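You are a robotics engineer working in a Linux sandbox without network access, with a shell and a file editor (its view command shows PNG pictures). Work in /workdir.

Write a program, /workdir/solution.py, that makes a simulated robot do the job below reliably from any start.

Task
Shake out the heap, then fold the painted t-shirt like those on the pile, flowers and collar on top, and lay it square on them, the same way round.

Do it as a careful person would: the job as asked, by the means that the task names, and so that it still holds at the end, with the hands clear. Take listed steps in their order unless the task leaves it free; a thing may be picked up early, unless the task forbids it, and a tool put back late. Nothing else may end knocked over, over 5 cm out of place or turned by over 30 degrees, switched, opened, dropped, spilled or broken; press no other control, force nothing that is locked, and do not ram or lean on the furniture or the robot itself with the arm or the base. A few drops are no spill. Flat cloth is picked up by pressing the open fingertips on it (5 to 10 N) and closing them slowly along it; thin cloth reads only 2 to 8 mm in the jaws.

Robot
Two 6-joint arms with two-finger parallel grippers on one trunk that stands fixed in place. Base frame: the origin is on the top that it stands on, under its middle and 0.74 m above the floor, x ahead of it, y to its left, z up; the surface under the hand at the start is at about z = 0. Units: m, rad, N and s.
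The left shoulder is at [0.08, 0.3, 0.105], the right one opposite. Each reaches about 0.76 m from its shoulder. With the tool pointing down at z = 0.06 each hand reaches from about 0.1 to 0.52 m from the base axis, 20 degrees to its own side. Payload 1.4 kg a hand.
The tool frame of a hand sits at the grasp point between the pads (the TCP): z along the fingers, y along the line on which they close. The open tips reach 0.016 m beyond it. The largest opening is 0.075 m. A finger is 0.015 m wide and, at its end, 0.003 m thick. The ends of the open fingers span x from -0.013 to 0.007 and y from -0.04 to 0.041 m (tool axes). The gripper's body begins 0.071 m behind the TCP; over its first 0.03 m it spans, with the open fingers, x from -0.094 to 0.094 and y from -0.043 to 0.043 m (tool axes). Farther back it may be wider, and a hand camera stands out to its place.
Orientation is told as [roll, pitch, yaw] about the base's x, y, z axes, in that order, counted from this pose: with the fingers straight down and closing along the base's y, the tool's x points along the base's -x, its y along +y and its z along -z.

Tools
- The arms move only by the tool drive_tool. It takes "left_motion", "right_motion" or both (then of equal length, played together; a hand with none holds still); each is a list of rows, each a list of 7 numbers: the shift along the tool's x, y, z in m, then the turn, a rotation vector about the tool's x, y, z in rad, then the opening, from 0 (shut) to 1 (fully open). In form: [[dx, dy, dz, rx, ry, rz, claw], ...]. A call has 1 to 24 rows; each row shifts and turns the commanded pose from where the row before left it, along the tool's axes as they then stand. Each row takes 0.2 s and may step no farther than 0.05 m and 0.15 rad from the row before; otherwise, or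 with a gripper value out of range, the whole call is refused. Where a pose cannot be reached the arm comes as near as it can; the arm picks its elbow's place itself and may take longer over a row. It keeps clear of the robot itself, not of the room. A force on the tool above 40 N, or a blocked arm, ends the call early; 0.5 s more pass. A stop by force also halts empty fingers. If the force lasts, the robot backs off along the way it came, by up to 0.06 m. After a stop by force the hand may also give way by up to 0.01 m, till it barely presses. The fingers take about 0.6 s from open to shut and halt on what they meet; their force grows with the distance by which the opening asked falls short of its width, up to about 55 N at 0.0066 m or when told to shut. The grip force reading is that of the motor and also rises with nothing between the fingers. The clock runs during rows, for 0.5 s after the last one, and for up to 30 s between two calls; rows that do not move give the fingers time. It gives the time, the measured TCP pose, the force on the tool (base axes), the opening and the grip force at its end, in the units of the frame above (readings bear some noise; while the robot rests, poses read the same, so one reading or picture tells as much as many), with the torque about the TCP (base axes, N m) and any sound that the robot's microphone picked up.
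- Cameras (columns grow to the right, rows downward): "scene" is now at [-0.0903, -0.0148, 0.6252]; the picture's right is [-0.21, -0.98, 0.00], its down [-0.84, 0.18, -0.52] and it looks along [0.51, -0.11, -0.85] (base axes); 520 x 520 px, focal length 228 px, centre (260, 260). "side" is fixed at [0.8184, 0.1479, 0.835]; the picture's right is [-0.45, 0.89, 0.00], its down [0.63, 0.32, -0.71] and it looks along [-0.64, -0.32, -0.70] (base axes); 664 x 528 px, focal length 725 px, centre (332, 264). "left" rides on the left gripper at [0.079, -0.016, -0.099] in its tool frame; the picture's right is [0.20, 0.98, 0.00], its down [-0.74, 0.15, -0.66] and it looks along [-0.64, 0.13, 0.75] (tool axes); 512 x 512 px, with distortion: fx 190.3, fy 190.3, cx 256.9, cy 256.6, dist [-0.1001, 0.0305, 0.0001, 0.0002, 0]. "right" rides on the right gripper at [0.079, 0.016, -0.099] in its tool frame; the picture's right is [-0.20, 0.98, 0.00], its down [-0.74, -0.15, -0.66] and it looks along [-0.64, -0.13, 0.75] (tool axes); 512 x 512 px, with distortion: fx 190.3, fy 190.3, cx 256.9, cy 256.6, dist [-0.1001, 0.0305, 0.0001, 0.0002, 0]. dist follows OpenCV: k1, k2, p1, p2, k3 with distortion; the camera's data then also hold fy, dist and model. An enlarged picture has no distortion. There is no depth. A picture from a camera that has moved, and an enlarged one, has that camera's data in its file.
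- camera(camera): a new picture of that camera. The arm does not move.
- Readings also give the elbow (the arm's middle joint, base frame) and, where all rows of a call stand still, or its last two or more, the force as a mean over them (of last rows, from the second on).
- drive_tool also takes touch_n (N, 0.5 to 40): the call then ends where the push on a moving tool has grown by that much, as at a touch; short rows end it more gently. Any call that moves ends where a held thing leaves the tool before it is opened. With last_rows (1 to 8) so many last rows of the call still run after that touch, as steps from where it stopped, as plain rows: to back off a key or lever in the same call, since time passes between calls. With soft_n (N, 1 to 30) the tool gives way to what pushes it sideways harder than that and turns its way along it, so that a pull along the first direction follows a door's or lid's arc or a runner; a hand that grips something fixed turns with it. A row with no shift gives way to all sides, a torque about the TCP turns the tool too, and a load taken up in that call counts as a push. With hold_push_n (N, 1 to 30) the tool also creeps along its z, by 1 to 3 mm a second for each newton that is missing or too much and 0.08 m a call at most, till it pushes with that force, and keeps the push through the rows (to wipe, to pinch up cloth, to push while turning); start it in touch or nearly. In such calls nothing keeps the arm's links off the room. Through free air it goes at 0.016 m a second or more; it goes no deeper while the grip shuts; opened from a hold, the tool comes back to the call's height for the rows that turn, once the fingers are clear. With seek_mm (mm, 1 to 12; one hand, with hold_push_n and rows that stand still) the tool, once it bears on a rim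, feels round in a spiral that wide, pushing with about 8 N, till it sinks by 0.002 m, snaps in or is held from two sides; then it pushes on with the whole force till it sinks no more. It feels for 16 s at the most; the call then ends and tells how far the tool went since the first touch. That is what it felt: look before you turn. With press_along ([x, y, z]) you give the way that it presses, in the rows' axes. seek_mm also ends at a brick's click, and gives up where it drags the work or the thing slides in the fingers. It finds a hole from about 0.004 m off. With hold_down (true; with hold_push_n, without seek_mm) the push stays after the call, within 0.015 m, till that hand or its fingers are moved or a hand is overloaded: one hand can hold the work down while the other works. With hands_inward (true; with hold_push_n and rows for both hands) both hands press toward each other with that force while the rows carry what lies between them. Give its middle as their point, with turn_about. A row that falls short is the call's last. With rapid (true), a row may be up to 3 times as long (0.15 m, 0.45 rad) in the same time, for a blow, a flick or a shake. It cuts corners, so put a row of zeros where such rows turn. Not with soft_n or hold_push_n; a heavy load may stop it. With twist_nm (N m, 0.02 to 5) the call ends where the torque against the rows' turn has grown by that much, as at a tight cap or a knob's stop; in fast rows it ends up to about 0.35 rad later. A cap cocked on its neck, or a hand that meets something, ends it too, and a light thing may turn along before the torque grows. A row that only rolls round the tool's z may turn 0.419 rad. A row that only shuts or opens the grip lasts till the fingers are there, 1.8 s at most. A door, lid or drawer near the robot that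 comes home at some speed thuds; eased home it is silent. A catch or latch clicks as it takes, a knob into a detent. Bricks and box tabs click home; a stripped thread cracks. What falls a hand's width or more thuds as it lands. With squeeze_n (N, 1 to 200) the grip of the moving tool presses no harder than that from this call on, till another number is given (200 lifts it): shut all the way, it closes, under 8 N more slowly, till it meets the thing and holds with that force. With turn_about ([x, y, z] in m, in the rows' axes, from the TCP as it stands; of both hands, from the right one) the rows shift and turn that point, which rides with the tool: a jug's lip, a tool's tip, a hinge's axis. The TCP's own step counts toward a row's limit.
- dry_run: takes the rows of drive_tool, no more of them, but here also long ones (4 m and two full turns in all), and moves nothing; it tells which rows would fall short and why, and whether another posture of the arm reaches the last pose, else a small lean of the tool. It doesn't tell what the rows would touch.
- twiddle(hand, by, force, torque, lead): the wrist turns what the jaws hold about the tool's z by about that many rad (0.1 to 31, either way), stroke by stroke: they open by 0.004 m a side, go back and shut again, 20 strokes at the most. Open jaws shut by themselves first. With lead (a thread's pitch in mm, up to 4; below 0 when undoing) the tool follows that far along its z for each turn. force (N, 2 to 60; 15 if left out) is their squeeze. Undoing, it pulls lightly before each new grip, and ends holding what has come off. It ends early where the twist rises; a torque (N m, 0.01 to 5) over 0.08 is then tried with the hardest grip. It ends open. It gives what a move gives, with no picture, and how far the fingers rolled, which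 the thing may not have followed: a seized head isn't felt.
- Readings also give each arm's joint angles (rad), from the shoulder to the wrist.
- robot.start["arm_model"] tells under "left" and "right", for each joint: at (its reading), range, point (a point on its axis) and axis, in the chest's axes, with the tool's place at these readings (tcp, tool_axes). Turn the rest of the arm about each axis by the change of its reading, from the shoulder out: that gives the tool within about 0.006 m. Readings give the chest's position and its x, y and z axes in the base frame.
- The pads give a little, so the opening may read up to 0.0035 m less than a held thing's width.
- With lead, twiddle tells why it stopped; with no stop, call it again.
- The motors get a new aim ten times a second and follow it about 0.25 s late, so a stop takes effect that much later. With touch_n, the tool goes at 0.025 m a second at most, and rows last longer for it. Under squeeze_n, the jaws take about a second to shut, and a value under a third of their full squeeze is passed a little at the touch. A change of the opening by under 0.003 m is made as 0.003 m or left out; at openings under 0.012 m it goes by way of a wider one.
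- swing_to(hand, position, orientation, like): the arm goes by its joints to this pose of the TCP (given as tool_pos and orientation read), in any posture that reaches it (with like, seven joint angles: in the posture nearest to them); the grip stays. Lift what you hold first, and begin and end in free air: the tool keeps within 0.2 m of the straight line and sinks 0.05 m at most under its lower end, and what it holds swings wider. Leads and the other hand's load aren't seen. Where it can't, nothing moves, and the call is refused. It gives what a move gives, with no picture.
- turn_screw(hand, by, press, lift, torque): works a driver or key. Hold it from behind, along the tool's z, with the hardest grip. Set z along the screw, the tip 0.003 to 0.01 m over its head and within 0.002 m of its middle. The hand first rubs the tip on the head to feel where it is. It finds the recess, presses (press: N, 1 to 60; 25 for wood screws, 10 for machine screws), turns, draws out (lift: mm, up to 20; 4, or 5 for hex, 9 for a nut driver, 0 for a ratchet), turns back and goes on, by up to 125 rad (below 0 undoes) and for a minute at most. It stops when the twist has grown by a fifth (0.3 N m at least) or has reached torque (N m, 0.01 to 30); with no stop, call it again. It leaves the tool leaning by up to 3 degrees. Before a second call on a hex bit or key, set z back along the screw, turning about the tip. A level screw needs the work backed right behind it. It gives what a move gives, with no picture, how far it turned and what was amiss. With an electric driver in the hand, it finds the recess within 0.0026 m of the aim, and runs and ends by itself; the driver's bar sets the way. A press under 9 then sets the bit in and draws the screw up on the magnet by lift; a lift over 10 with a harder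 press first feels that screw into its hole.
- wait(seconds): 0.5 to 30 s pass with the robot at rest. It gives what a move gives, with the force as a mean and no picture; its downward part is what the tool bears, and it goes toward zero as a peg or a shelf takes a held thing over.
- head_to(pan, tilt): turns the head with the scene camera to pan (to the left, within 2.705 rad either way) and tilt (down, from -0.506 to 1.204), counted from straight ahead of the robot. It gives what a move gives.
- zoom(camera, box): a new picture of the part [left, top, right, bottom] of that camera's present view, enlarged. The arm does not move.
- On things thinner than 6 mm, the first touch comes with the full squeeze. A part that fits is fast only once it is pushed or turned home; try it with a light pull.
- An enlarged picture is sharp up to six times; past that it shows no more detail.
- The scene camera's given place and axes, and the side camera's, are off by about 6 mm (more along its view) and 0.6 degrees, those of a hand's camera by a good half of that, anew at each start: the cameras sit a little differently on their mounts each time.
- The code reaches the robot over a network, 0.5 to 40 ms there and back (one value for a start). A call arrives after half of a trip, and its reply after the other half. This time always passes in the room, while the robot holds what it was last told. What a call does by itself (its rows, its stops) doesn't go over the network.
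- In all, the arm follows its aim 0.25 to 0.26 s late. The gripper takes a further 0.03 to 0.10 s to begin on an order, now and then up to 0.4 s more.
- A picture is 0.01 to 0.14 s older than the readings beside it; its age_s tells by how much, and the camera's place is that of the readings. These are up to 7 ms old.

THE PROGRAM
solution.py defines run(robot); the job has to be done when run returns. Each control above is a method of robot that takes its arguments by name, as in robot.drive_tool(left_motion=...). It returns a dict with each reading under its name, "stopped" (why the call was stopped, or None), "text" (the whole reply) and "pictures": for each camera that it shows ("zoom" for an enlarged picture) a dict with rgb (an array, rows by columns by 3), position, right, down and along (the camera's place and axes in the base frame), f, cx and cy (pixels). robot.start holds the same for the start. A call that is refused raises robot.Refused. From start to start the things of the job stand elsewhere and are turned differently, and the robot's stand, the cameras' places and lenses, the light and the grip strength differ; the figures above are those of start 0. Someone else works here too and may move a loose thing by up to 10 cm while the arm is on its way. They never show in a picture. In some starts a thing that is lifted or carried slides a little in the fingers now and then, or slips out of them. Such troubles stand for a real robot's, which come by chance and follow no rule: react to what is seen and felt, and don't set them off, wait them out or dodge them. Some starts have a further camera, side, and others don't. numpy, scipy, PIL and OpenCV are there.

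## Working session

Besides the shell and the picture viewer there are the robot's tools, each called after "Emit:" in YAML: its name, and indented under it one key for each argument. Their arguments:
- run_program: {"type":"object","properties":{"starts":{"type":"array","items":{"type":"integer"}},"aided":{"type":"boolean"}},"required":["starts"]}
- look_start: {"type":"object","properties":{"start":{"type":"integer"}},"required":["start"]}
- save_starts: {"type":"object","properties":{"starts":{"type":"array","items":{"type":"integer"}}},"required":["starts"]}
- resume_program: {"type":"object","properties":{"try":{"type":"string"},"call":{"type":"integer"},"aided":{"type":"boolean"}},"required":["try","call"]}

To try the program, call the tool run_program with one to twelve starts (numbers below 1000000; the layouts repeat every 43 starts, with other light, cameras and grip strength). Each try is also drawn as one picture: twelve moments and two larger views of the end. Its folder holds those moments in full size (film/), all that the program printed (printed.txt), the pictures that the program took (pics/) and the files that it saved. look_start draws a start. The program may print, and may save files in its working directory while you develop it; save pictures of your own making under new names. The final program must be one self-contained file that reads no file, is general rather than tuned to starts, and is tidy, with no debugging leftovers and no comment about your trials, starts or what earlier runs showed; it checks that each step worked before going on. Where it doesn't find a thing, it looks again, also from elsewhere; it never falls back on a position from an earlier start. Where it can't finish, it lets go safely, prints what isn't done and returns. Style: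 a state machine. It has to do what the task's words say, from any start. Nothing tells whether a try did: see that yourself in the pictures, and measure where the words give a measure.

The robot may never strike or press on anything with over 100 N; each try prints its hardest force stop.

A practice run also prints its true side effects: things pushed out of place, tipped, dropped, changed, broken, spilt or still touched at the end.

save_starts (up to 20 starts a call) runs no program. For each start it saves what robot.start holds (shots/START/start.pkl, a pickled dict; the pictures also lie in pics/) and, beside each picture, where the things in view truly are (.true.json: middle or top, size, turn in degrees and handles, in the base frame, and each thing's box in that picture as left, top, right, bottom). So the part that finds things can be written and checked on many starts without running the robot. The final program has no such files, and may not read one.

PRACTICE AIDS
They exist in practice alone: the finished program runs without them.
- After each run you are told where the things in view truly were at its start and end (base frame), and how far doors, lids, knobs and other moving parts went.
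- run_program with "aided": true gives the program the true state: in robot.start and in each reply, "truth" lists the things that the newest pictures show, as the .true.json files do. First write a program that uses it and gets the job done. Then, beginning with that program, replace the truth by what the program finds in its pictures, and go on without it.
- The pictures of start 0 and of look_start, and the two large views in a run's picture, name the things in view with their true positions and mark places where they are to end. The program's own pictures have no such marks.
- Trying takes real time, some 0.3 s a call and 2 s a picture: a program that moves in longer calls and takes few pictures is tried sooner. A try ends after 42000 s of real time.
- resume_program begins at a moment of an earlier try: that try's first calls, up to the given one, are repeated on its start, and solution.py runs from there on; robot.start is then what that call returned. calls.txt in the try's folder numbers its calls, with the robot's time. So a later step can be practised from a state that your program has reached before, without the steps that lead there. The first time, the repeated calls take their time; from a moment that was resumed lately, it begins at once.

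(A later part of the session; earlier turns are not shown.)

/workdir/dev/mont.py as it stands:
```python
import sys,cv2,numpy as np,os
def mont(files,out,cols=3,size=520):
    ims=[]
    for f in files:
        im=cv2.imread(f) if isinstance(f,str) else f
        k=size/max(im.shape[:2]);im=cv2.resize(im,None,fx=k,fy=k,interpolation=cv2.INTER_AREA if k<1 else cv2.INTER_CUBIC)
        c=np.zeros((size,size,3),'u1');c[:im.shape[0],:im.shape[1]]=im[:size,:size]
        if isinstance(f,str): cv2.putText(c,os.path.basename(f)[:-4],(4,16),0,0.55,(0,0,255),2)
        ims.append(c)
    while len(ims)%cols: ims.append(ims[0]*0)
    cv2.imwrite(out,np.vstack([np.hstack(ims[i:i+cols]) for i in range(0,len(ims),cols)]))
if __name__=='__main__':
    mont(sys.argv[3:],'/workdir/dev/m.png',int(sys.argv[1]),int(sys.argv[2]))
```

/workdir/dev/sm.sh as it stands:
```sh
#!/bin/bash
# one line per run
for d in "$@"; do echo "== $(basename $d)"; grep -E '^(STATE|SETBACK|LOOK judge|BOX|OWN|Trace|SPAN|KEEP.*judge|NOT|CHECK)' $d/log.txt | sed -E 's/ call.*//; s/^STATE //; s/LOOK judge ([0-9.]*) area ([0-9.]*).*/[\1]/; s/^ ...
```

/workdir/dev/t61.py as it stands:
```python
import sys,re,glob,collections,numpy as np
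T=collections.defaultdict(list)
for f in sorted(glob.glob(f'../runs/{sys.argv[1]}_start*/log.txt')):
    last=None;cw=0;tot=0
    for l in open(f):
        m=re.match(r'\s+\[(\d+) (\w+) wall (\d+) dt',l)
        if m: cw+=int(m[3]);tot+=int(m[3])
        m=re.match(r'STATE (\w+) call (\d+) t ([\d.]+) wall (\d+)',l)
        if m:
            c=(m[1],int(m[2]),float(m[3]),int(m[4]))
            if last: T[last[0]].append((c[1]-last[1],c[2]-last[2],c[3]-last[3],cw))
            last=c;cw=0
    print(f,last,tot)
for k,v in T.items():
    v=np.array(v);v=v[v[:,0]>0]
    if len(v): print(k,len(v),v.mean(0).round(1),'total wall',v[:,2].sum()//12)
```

View /workdir/dev/m.png

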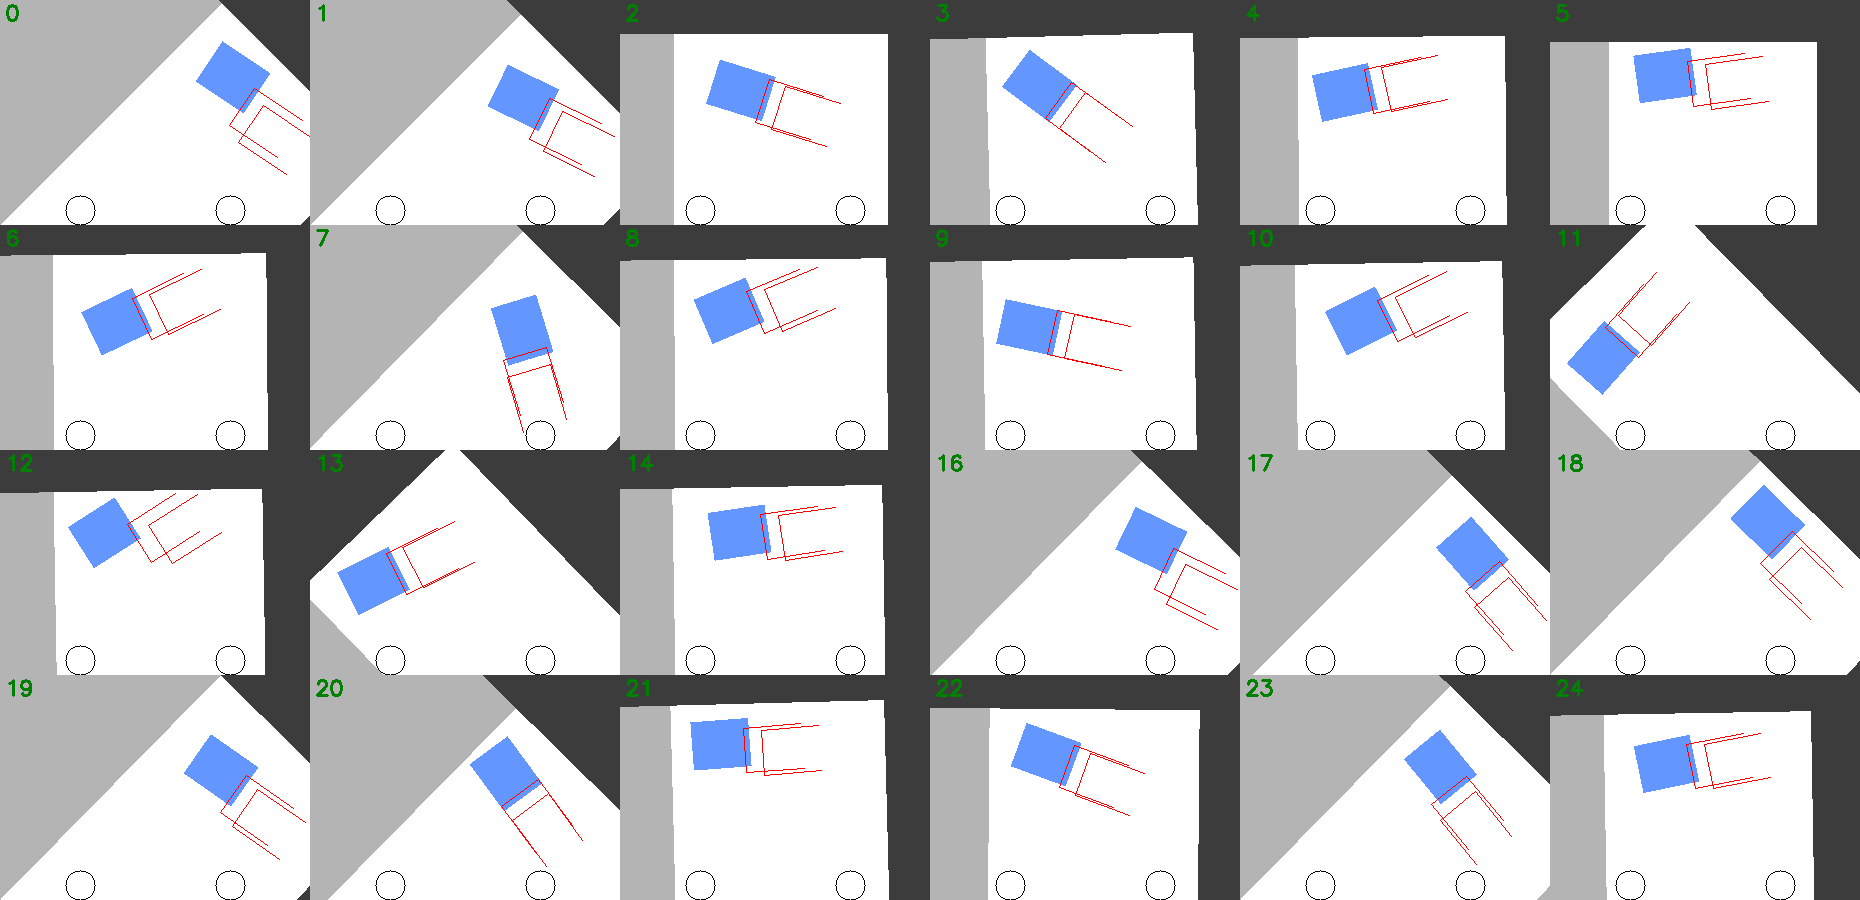

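```bash
cd /workdir/dev && ./sm.sh ../runs/091_start* ../runs/089_start*; python3 t61.py 091; cat ju.py z.py
```

```text
== 091_start1
survey [] k1@85 take_corner shake_out lay_across sp0.426 [13.3] k3@108 take_corner shake_out lay_across sp0.5 [1.8] k5@131 spread sp0.394 [2.0] k6@143 spread sp0.399 [2.3] k7@156 fold_side [5.6] k8@165 BOX [ 0.248 -0.032] 15.0 [0.191 0.424 0.946 0.003] fold_half [] k10@175 BOX [ 0.286 -0.192] -149.0 [0.183 0.182 0.952 0.014] 
== 091_start13
survey [] k1@79 take_corner shake_out lay_across sp0.445 [4.3] k3@102 spread rehang take_corner shake_out lay_across sp0.487 [5.0] k5@125 spread rehang lay_across sp0.5 [2.8] k6@139 spread sp0.347 [10.1] k7@152 take_corner shake_out lay_across sp0.474 [5.3] k9@174 
== 091_start16
survey [] k1@85 take_corner shake_out lay_across sp0.438 [3.5] k3@108 spread rehang take_corner shake_out lay_across sp0.475 [5.9] k5@130 spread rehang lay_across sp0.5 [3.6] k6@144 spread sp0.42 [1.2] k7@158 fold_side [5.8] k8@167 BOX [0.27 0.  ] 17.0 [0.178 0.421 0.96  0.001] fold_half [] k10@177 BOX [ 0.317 -0.166] -161.0 [0.18  0.218 0.862 0.005] stack inspect OWN corners [[-79, -112, 58], [69, -121, 66], [125, 55, 48], [-60, 95, 62]] neck [39, 78, 43] hem,cuffs [[-10, 53, 52], [44, 42, 49], [45, -7, 65], [-17, 20, 51]] top 0.098 est [-4, -3, 0] CHECK flanks [[-75.0, 132.0], [-88.0, 110.0]] off [ 31. -17. -12.   5.] bulge [10. 12. 10.  5.] [1.5 0.8 0.8 0.3 0.9 0.5] REDO tug inspect OWN corners [[-84, -111, 55], [84, -104, 58], [112, 59, 56], [-87, 88, 54]] neck [15, 81, 43] hem,cuffs [[-8, 55, 52], [43, 43, 49], [34, -8, 61], [-20, 19, 50]] top 0.102 est [-4, -3, 0] CHECK flanks [[-97.0, 128.0], [-100.0, 103.0]] off [ 26. -20.   8.   0.] bulge [18. 17.  3.  5.] [1.3 1.5 1.1 0.2 1.  0.6] REDO tug inspect OWN corners [[-85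, -111, 54], [72, -107, 58], [104, 60, 58], [-104, 86, 55]] neck [-2, 85, 43] hem,cuffs [[-8, 55, 52], [43, 43, 50], [29, -8, 53], [-22, 18, 50]] top 0.107 est [-4, -3, 0] CHECK flanks [[-107.0, 120.0], [-105.0, 95.0]] off [ 26. -20.  13.  -5.] bulge [27. 15.  7.  5.] [1.3 1.8 1.7 0.1 1.1 0.7] REDO take_off shake_out lay_across sp0.486 [4.3] k19@261 
== 091_start17
survey [] k1@82 take_corner shake_out lay_across sp0.427 [4.8] k3@104 spread rehang take_corner shake_out lay_across sp0.445 [13.7] k5@126 take_corner shake_out lay_across sp0.5 [12.8] k7@148 take_corner shake_out lay_across sp0.5 [7.7] k9@171 
== 091_start20
survey [] k1@77 take_corner shake_out lay_across sp0.4 [11.1] k3@99 take_corner shake_out lay_across sp0.488 [11.9] k5@121 take_corner shake_out lay_across sp0.495 [5.5] k7@144 spread SETBACK the hands have no room for the next move recover [5.5] k8@145 spread SETBACK the hands have no room for the next move recover [5.5] k9@146 spread SETBACK the hands have no room for the next move recover [5.5] k10@147 rehang take_corner shake_out lay_across sp0.5 [14.2] k12@170 
== 091_start22
survey [] k1@73 take_corner shake_out lay_across sp0.461 [3.0] k3@96 spread rehang take_corner shake_out lay_across sp0.46 [3.3] k5@119 spread rehang lay_across sp0.472 [4.7] k6@132 spread sp0.399 [2.0] k7@145 
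== 091_start24
survey [] k1@73 take_corner shake_out lay_across sp0.452 [4.3] k3@96 spread sp0.384 [9.9] k4@109 take_corner shake_out lay_across sp0.424 [10.2] k6@132 take_corner SETBACK the arms have no clear way recover [10.2] k7@133 take_corner shake_out lay_across sp0.476 [4.4] k9@155 
== 091_start5
survey [] k1@73 take_corner shake_out lay_across sp0.445 [4.6] k3@96 spread rehang take_corner shake_out lay_across sp0.5 [2.0] k5@118 spread sp0.389 [7.1] k6@129 spread sp0.42 [2.1] k7@142 spread sp0.41 [3.3] k8@156 
== 091_start6
survey [] k1@81 take_corner shake_out lay_across sp0.426 [8.7] k3@104 take_corner shake_out lay_across sp0.5 [8.5] k5@127 take_corner shake_out lay_across SETBACK the arms have no clear way recover [8.3] k7@145 
== 091_start7
survey [] k1@89 take_corner shake_out lay_across sp0.479 [1.8] k3@111 spread rehang lay_across sp0.5 [4.6] k4@125 spread sp0.388 [6.0] k5@138 spread rehang take_corner shake_out lay_across sp0.5 [1.7] k7@160 spread sp0.4 [1.6] k8@173 
== 091_start8
survey [] k1@73 take_corner shake_out SETBACK a hand holds no cloth recover [] k3@89 take_corner shake_out lay_across sp0.393 [] k5@111 take_corner SETBACK a hand holds no cloth recover [] k6@118 take_corner shake_out lay_across sp0.447 [14.2] k8@140 take_corner shake_out lay_across sp0.426 [5.8] k10@162 
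== 091_start9
survey [] k1@73 take_corner shake_out lay_across sp0.409 [4.8] k3@95 spread rehang take_corner shake_out lay_across sp0.5 [3.3] k5@117 spread sp0.4 [1.9] k6@130 fold_side [5.7] k7@139 BOX [ 0.258 -0.032] 27.0 [0.182 0.423 0.947 0.001] fold_half [] k9@149 BOX [ 0.345 -0.183] -150.0 [0.182 0.212 0.895 0.005] stack SETBACK the arms have no clear way recover [] k11@151 BOX [ 0.345 -0.183] -150.0 [0.182 0.212 0.894 0.005] stack inspect OWN corners [[81, -94, 53], [87, 90, 65], [-108, 75, 50], [-83, -107, 54]] neck [-15, 93, 50] hem,cuffs [[-35, 82, 53], [56, 79, 48], [28, 19, 62], [-20, 16, 46]] top 0.092 est [2, 6, 0] CHECK flanks [[-107.0, 98.0], [-91.0, 88.0]] off [  4. -18.  14.  -8.] bulge [5. 8. 3. 3.] [0.9 1.2 0.5 0.2 0.9 0.1] REDO take_off shake_out lay_across sp0.3 [9.8] k16@193 
== 089_start0
survey [] k1@77 take_corner shake_out lay_across sp0.439 [10.6] k3@100 take_corner shake_out lay_across sp0.5 [1.9] k5@122 spread sp0.387 [3.2] k6@134 spread sp0.4 [1.7] k7@147 fold_side [5.1] k8@156 BOX [ 0.283 -0.008] 16.0 [0.193 0.426 0.952 0.002] fold_half [] k10@166 BOX [ 0.332 -0.173] -162.0 [0.199 0.23  0.929 0.003] stack inspect OWN corners [[-77, -113, 54], [109, -94, 43], [119, 81, 42], [-85, 99, 54]] neck [7, 103, 43] hem,cuffs [[-40, 52, 50], [41, 77, 49], [79, 37, 60], [-58, 38, 55]] top 0.082 est [-2, 10, 0] CHECK off [ 33. -10. -19.   5.] bulge [15.  5. 10.  3.] [ 1.7  0.7  0.9 -0.2  0.7  0.4] REDO take_off shake_out lay_across sp0.484 [6.0] k15@211 spread rehang take_corner shake_out lay_across sp0.441 [13.1] k17@233 take_corner shake_out lay_across sp0.471 [] k19@255 
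== 089_start10
survey [] k1@69 take_corner shake_out lay_across sp0.42 [12.8] k3@91 take_corner shake_out lay_across sp0.416 [8.4] k5@113 take_corner shake_out lay_across sp0.477 SETBACK a hand fell short recover SETBACK a hand fell short recover SETBACK a hand fell short recover SETBACK a hand fell short recover SETBACK a hand fell short recover SETBACK a hand fell short recover SETBACK a hand fell short recover SETBACK a hand fell short 
== 089_start11
survey [] k1@74 take_corner shake_out lay_across sp0.462 [4.3] k3@97 spread rehang lay_across sp0.5 [3.5] k4@111 spread sp0.371 [6.1] k5@124 spread rehang take_corner shake_out lay_across sp0.491 [7.2] k7@146 spread rehang take_corner shake_out lay_across sp0.5 [3.3] k9@168 spread rehang SETBACK a hand holds no cloth recover [3.8] k10@175 spread rehang SETBACK a hand holds no cloth recover [4.0] k11@182 spread rehang SETBACK a hand holds no cloth recover [4.2] k12@189 spread sp0.388 [13.9] k13@202 take_corner shake_out lay_across sp0.466 [6.0] k15@224 spread sp0.393 [4.6] k16@235 
== 089_start12
survey [] k1@73 take_corner shake_out lay_across sp0.425 [2.8] k3@96 spread sp0.4 [4.0] k4@109 fold_side [6.0] k5@118 BOX [0.277 0.049] 29.0 [0.185 0.423 0.912 0.002] fold_half [] k7@129 BOX [ 0.372 -0.114] -129.0 [0.17  0.198 0.922 0.014] take_corner shake_out SETBACK the shirt's tail is out of reach recover [] k10@142 take_corner shake_out SETBACK the shirt's tail is out of reach recover [] k12@154 take_corner shake_out lay_across sp0.472 [4.9] k14@177 spread rehang take_corner shake_out lay_across sp0.486 [16.3] k16@199 take_corner shake_out lay_across sp0.488 [5.5] k18@221 spread rehang take_corner shake_out lay_across sp0.491 [3.1] k20@243 
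== 089_start14
survey [] k1@69 take_corner shake_out lay_across sp0.478 [8.6] k3@91 take_corner shake_out lay_across sp0.419 [9.7] k5@113 take_corner shake_out lay_across sp0.447 [13.8] k7@135 take_corner shake_out lay_across sp0.426 [4.6] k9@158 spread rehang lay_across sp0.5 [5.4] k10@172 spread sp0.397 [1.6] k11@185 fold_side [5.4] k12@194 BOX [0.282 0.055] 30.0 [0.188 0.423 0.946 0.001] fold_half [] k14@204 BOX [ 0.377 -0.105] -145.0 [0.194 0.236 0.86  0.007] stack inspect OWN corners [[-85, -122, 53], [99, -112, 51], [86, 99, 60], [-101, 65, 56]] neck [-19, 89, 43] hem,cuffs [[-56, 61, 53], [9, 64, 51], [18, 24, 60], [-73, -33, 68]] top 0.086 est [-12, -7, 0] CHECK off [ 26. -13.  -7.  -3.] bulge [47.  7.  8.  5.] [ 1.3  0.9  3.  -0.5  0.9  0.2] REDO take_off SETBACK a hand holds no cloth recover [] k18@234 
== 089_start18
survey [] k1@77 take_corner shake_out lay_across sp0.4 [8.7] k3@99 take_corner shake_out lay_across sp0.5 [1.7] k5@121 spread sp0.419 [2.9] k6@133 spread sp0.4 [1.4] k7@146 fold_side [5.8] k8@155 BOX [ 0.263 -0.048] 13.0 [0.185 0.425 0.956 0.002] fold_half [] k10@166 BOX [ 0.29  -0.219] -154.0 [0.191 0.204 0.938 0.012] take_corner shake_out lay_across sp0.33 [11.0] k13@188 take_corner shake_out lay_across sp0.5 [1.7] k15@211 spread sp0.397 [4.9] k16@222 spread sp0.4 [1.2] k17@234 spread sp0.4 [1.3] k18@247 
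== 089_start19
survey [] k1@77 take_corner shake_out SETBACK the shirt's tail is out of reach recover [] k3@89 take_corner shake_out lay_across sp0.5 [3.1] k5@112 spread rehang lay_across sp0.5 [4.4] k6@126 spread sp0.406 [2.0] k7@139 spread sp0.396 [1.4] k8@152 fold_side [5.4] k9@161 BOX [ 0.28  -0.011] 17.0 [0.187 0.427 0.951 0.002] fold_half [] k11@172 BOX [ 0.324 -0.167] -162.0 [0.189 0.219 0.92  0.019] stack inspect OWN corners [[-83, -102, 59], [97, -136, 60], [148, 32, 33], [-34, 91, 67]] neck [65, 72, 44] hem,cuffs [[4, 34, 64], [77, 57, 47], [92, -15, 53], [-77, 30, 57]] top 0.079 est [14, -10, 0] CHECK off [ 27. -16.  -0.  -6.] bulge [ 8.  7. 20.  3.] [ 1.4  1.2  1.2 -0.   0.7  0.7] REDO take_off shake_out lay_across sp0.476 [3.6] k16@217 spread rehang take_corner shake_out lay_across sp0.5 [2.1] k18@239 
== 089_start2
survey [] k1@81 take_corner shake_out lay_across sp0.472 [4.7] k3@103 spread sp0.393 [1.9] k4@116 fold_side [5.2] k5@125 BOX [ 0.271 -0.024] 23.0 [0.188 0.424 0.958 0.002] fold_half SETBACK the arms have no clear way recover SETBACK the arms have no clear way recover SETBACK the arms have no clear way recover SETBACK the arms have no clear way recover SETBACK the arms have no clear way recover SETBACK the arms have no clear way recover SETBACK the arms have no clear way recover SETBACK the arms have no clear way 
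== 089_start21
survey [] k1@77 take_corner shake_out lay_across sp0.261 [13.0] k3@97 take_corner shake_out lay_across sp0.439 [8.2] k5@119 spread rehang lay_across sp0.415 [9.6] k6@134 spread rehang take_corner shake_out lay_across sp0.485 [3.1] k8@156 spread rehang lay_across sp0.5 [3.9] k9@170 spread sp0.4 [5.9] k10@182 spread sp0.42 [1.4] k11@196 spread sp0.415 [1.9] k12@209 spread sp0.419 [1.9] k13@223 fold_side [5.7] k14@232 BOX [0.303 0.02 ] 20.0 [0.192 0.427 0.914 0.013] fold_half [] k16@243 BOX [ 0.365 -0.147] -153.0 [0.178 0.207 0.944 0.01 ] stack inspect OWN corners [[82, -120, 55], [136, 43, 39], [-54, 84, 61], [-88, -107, 55]] neck [51, 75, 54] hem,cuffs [[-2, 60, 50], [63, 70, 48], [74, 3, 67], [-67, 30, 60]] top 0.087 est [-8, -6, 0] CHECK off [ 37. -24. -22.  -8.] bulge [24. 14. 10. 10.] [ 1.9  1.5  1.5 -0.1  0.8  1.2] REDO take_off shake_out SETBACK the shirt's tail is out of reach recover [] k21@277 
== 089_start23
survey [] k1@77 take_corner shake_out lay_across sp0.464 [3.1] k3@99 spread rehang lay_across sp0.5 [3.4] k4@113 spread sp0.386 [1.6] k5@125 spread sp0.366 [1.7] k6@138 fold_side [5.0] k7@147 BOX [0.265 0.003] 6.0 [0.187 0.42  0.951 0.002] fold_half [] k9@157 BOX [ 0.28  -0.146] -182.0 [0.196 0.192 0.944 0.019] take_corner shake_out lay_across sp0.347 [9.4] k12@179 take_corner shake_out lay_across sp0.5 SETBACK stopped in row 6 (right hand): the arm was blocked (forearm on something outside); the commanded pose is now the measured one recover [3.7] k14@202 spread rehang take_corner shake_out lay_across sp0.5 SETBACK stopped in row 6 (right hand): the arm was blocked (upper arm on something outside); the commanded pose is now the measured one recover [4.5] k16@225 spread sp0.163 [5.9] k17@238 
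== 089_start3
survey [] k1@73 take_corner shake_out lay_across sp0.465 [9.4] k3@95 take_corner shake_out lay_across sp0.484 [1.7] k5@117 spread rehang SETBACK a hand fell short recover [1.7] k6@122 spread rehang SETBACK a hand fell short recover [1.7] k7@126 spread rehang SETBACK a hand fell short recover [1.7] k8@130 spread take_corner shake_out lay_across sp0.5 [3.5] k10@152 spread sp0.38 [1.7] k11@165 fold_side [5.5] k12@174 BOX [0.297 0.025] 21.0 [0.182 0.423 0.942 0.002] fold_half [] k14@185 BOX [ 0.365 -0.152] -154.0 [0.183 0.205 0.917 0.004] stack SETBACK there is no way onto the pile recover [] k16@187 BOX [ 0.365 -0.152] -154.0 [0.184 0.205 0.918 0.004] stack SETBACK there is no way onto the pile recover [] k18@189 BOX [ 0.365 -0.152] -154.0 [0.184 0.205 0.918 0.004] stack SETBACK there is no way onto the pile recover [] k20@191 BOX [ 0.365 -0.152] -154.0 [0.184 0.206 0.918 0.004] take_corner shake_out lay_across sp0.283 [13.3] k23@212 take_corner shake_out lay_across sp0.5 [2.3] k25@234 
== 089_start4
survey [] k1@73 take_corner shake_out lay_across sp0.322 [12.8] k3@94 take_corner shake_out lay_across sp0.5 [3.5] k5@116 spread sp0.335 [6.2] k6@127 spread sp0.414 [7.8] k7@140 spread rehang take_corner shake_out lay_across sp0.499 [9.5] k9@163 take_corner shake_out lay_across sp0.5 [2.3] k11@185 spread rehang take_corner shake_out lay_across sp0.5 [3.5] k13@207 spread rehang take_corner shake_out lay_across sp0.48 [10.3] k15@230 
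../runs/091_start1/log.txt ('judge', 173, 293.8, 4800) 4718
../runs/091_start13/log.txt ('judge', 172, 281.2, 5158) 5094
../runs/091_start16/log.txt ('judge', 259, 387.2, 6185) 6069
../runs/091_start17/log.txt ('judge', 169, 246.7, 4957) 4902
../runs/091_start20/log.txt ('judge', 168, 294.6, 5161) 4998
../runs/091_start22/log.txt ('judge', 143, 231.8, 4940) 4864
../runs/091_start24/log.txt ('judge', 153, 241.4, 4956) 4877
../runs/091_start5/log.txt ('judge', 154, 288.6, 4644) 4529
../runs/091_start6/log.txt ('judge', 143, 218.1, 4227) 4166
../runs/091_start7/log.txt ('judge', 171, 272.0, 4474) 4366
../runs/091_start8/log.txt ('judge', 160, 236.9, 4910) 4852
../runs/091_start9/log.txt ('judge', 191, 345.8, 5772) 5650
survey 12 [ 71.6  73.2 122.6  83.2] total wall 122.0
judge 63 [ 1.8  1.7 10.5  8.2] total wall 55.0
take_corner 34 [  4.   10.9 234.8 234.6] total wall 665.0
shake_out 35 [  8.   15.6 526.9 525.1] total wall 1536.0
lay_across 38 [  8.2  14.8 490.3 489.2] total wall 1552.0
spread 12 [ 10.9  39.9 604.7 583.4] total wall 604.0
fold_side 3 [  7.   17.7 359.7 356. ] total wall 89.0
fold_half 3 [  7.   23.3 499.  492.7] total wall 124.0
rehang 4 [  4.    8.9 198.2 198.2] total wall 66.0
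stack 2 [  8.5  32.4 625.5 622. ] total wall 104.0
inspect 4 [13.   9.  16.  10.8] total wall 5.0
tug 2 [  6.   11.3 129.  127. ] total wall 21.0
take_off 2 [  4.    7.9 111.  110.5] total wall 18.0
recover 3 [  1.7   3.8 117.  117.3] total wall 29.0
"""ju.py size run...: the judged lies of runs in rows, with what followed"""
import sys,glob,re,cv2,numpy as np
S=int(sys.argv[1]);rows=[]
for r in sys.argv[2:]:
    d=f'/workdir/runs/{r}/';L=open(d+'log.txt').read();ims=[]
    for m in re.finditer(r'KEEP (k\d+_judge).*?\n(.*?)(?=STATE judge|\Z)',L,re.S):
        st=re.findall(r'STATE (\w+)',m[2])
        if not ims and not st: continue
        if any(x in st for x in('fold_half','stack')) : continue
        im=cv2.imread(d+m[1]+'.jpg');o=cv2.resize(im,(S,S*370//420),interpolation=cv2.INTER_AREA)
        cv2.putText(o,m[1][1:4],(3,12),0,0.4,(0,0,255),1);cv2.putText(o,' '.join(x[:4] for x in st),(3,o.shape[0]-5),0,0.4,(0,255,255),1);ims.append(o)
    rows.append(np.hstack(ims[1:10]))
W=max(r.shape[1] for r in rows);cv2.imwrite('/workdir/dev/m.png',np.vstack([np.pad(r,((0,0),(0,W-r.shape[1]),(0,0))) for r in rows]))
"""usage: z.py cols size files  (pkl -> close-up of the shirt, jpg as it is)"""
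import sys,pickle,cv2,numpy as np
from mont import mont
ims=[]
for f in sys.argv[3:]:
    if not f.endswith('.pkl'): ims.append(f);continue
    d=pickle.load(open(f,'rb'));im=d['pic']['rgb'][...,::-1]
    b=cv2.morphologyEx((im[...,0].astype(int)-im[...,2]>45).astype('u1'),cv2.MORPH_OPEN,np.ones((3,3)))
    n,l,st,c=cv2.connectedComponentsWithStats(b);x,y,w,h,_=st[1+st[1:,4].argmax()];r=max(w,h)//2+12;cx,cy=x+w//2,y+h//2
    im=im[max(cy-r,0):cy+r,max(cx-r,0):cx+r]
    im=np.ascontiguousarray(np.clip(im*1.35,0,255).astype('u1'));cv2.putText(im,f.split('/')[-2].replace('start','s')+' '+f.split('/')[-1][1:4],(3,12),0,r/500+0.1,(0,0,255),1)
    ims.append(im)
mont(ims,'m.png',int(sys.argv[1]),int(sys.argv[2]))
```

```bash
cd /workdir/dev && python3 ju.py 330 091_start13 091_start16 091_start17 091_start22 091_start5 091_start9
```

```text
(no output)
```

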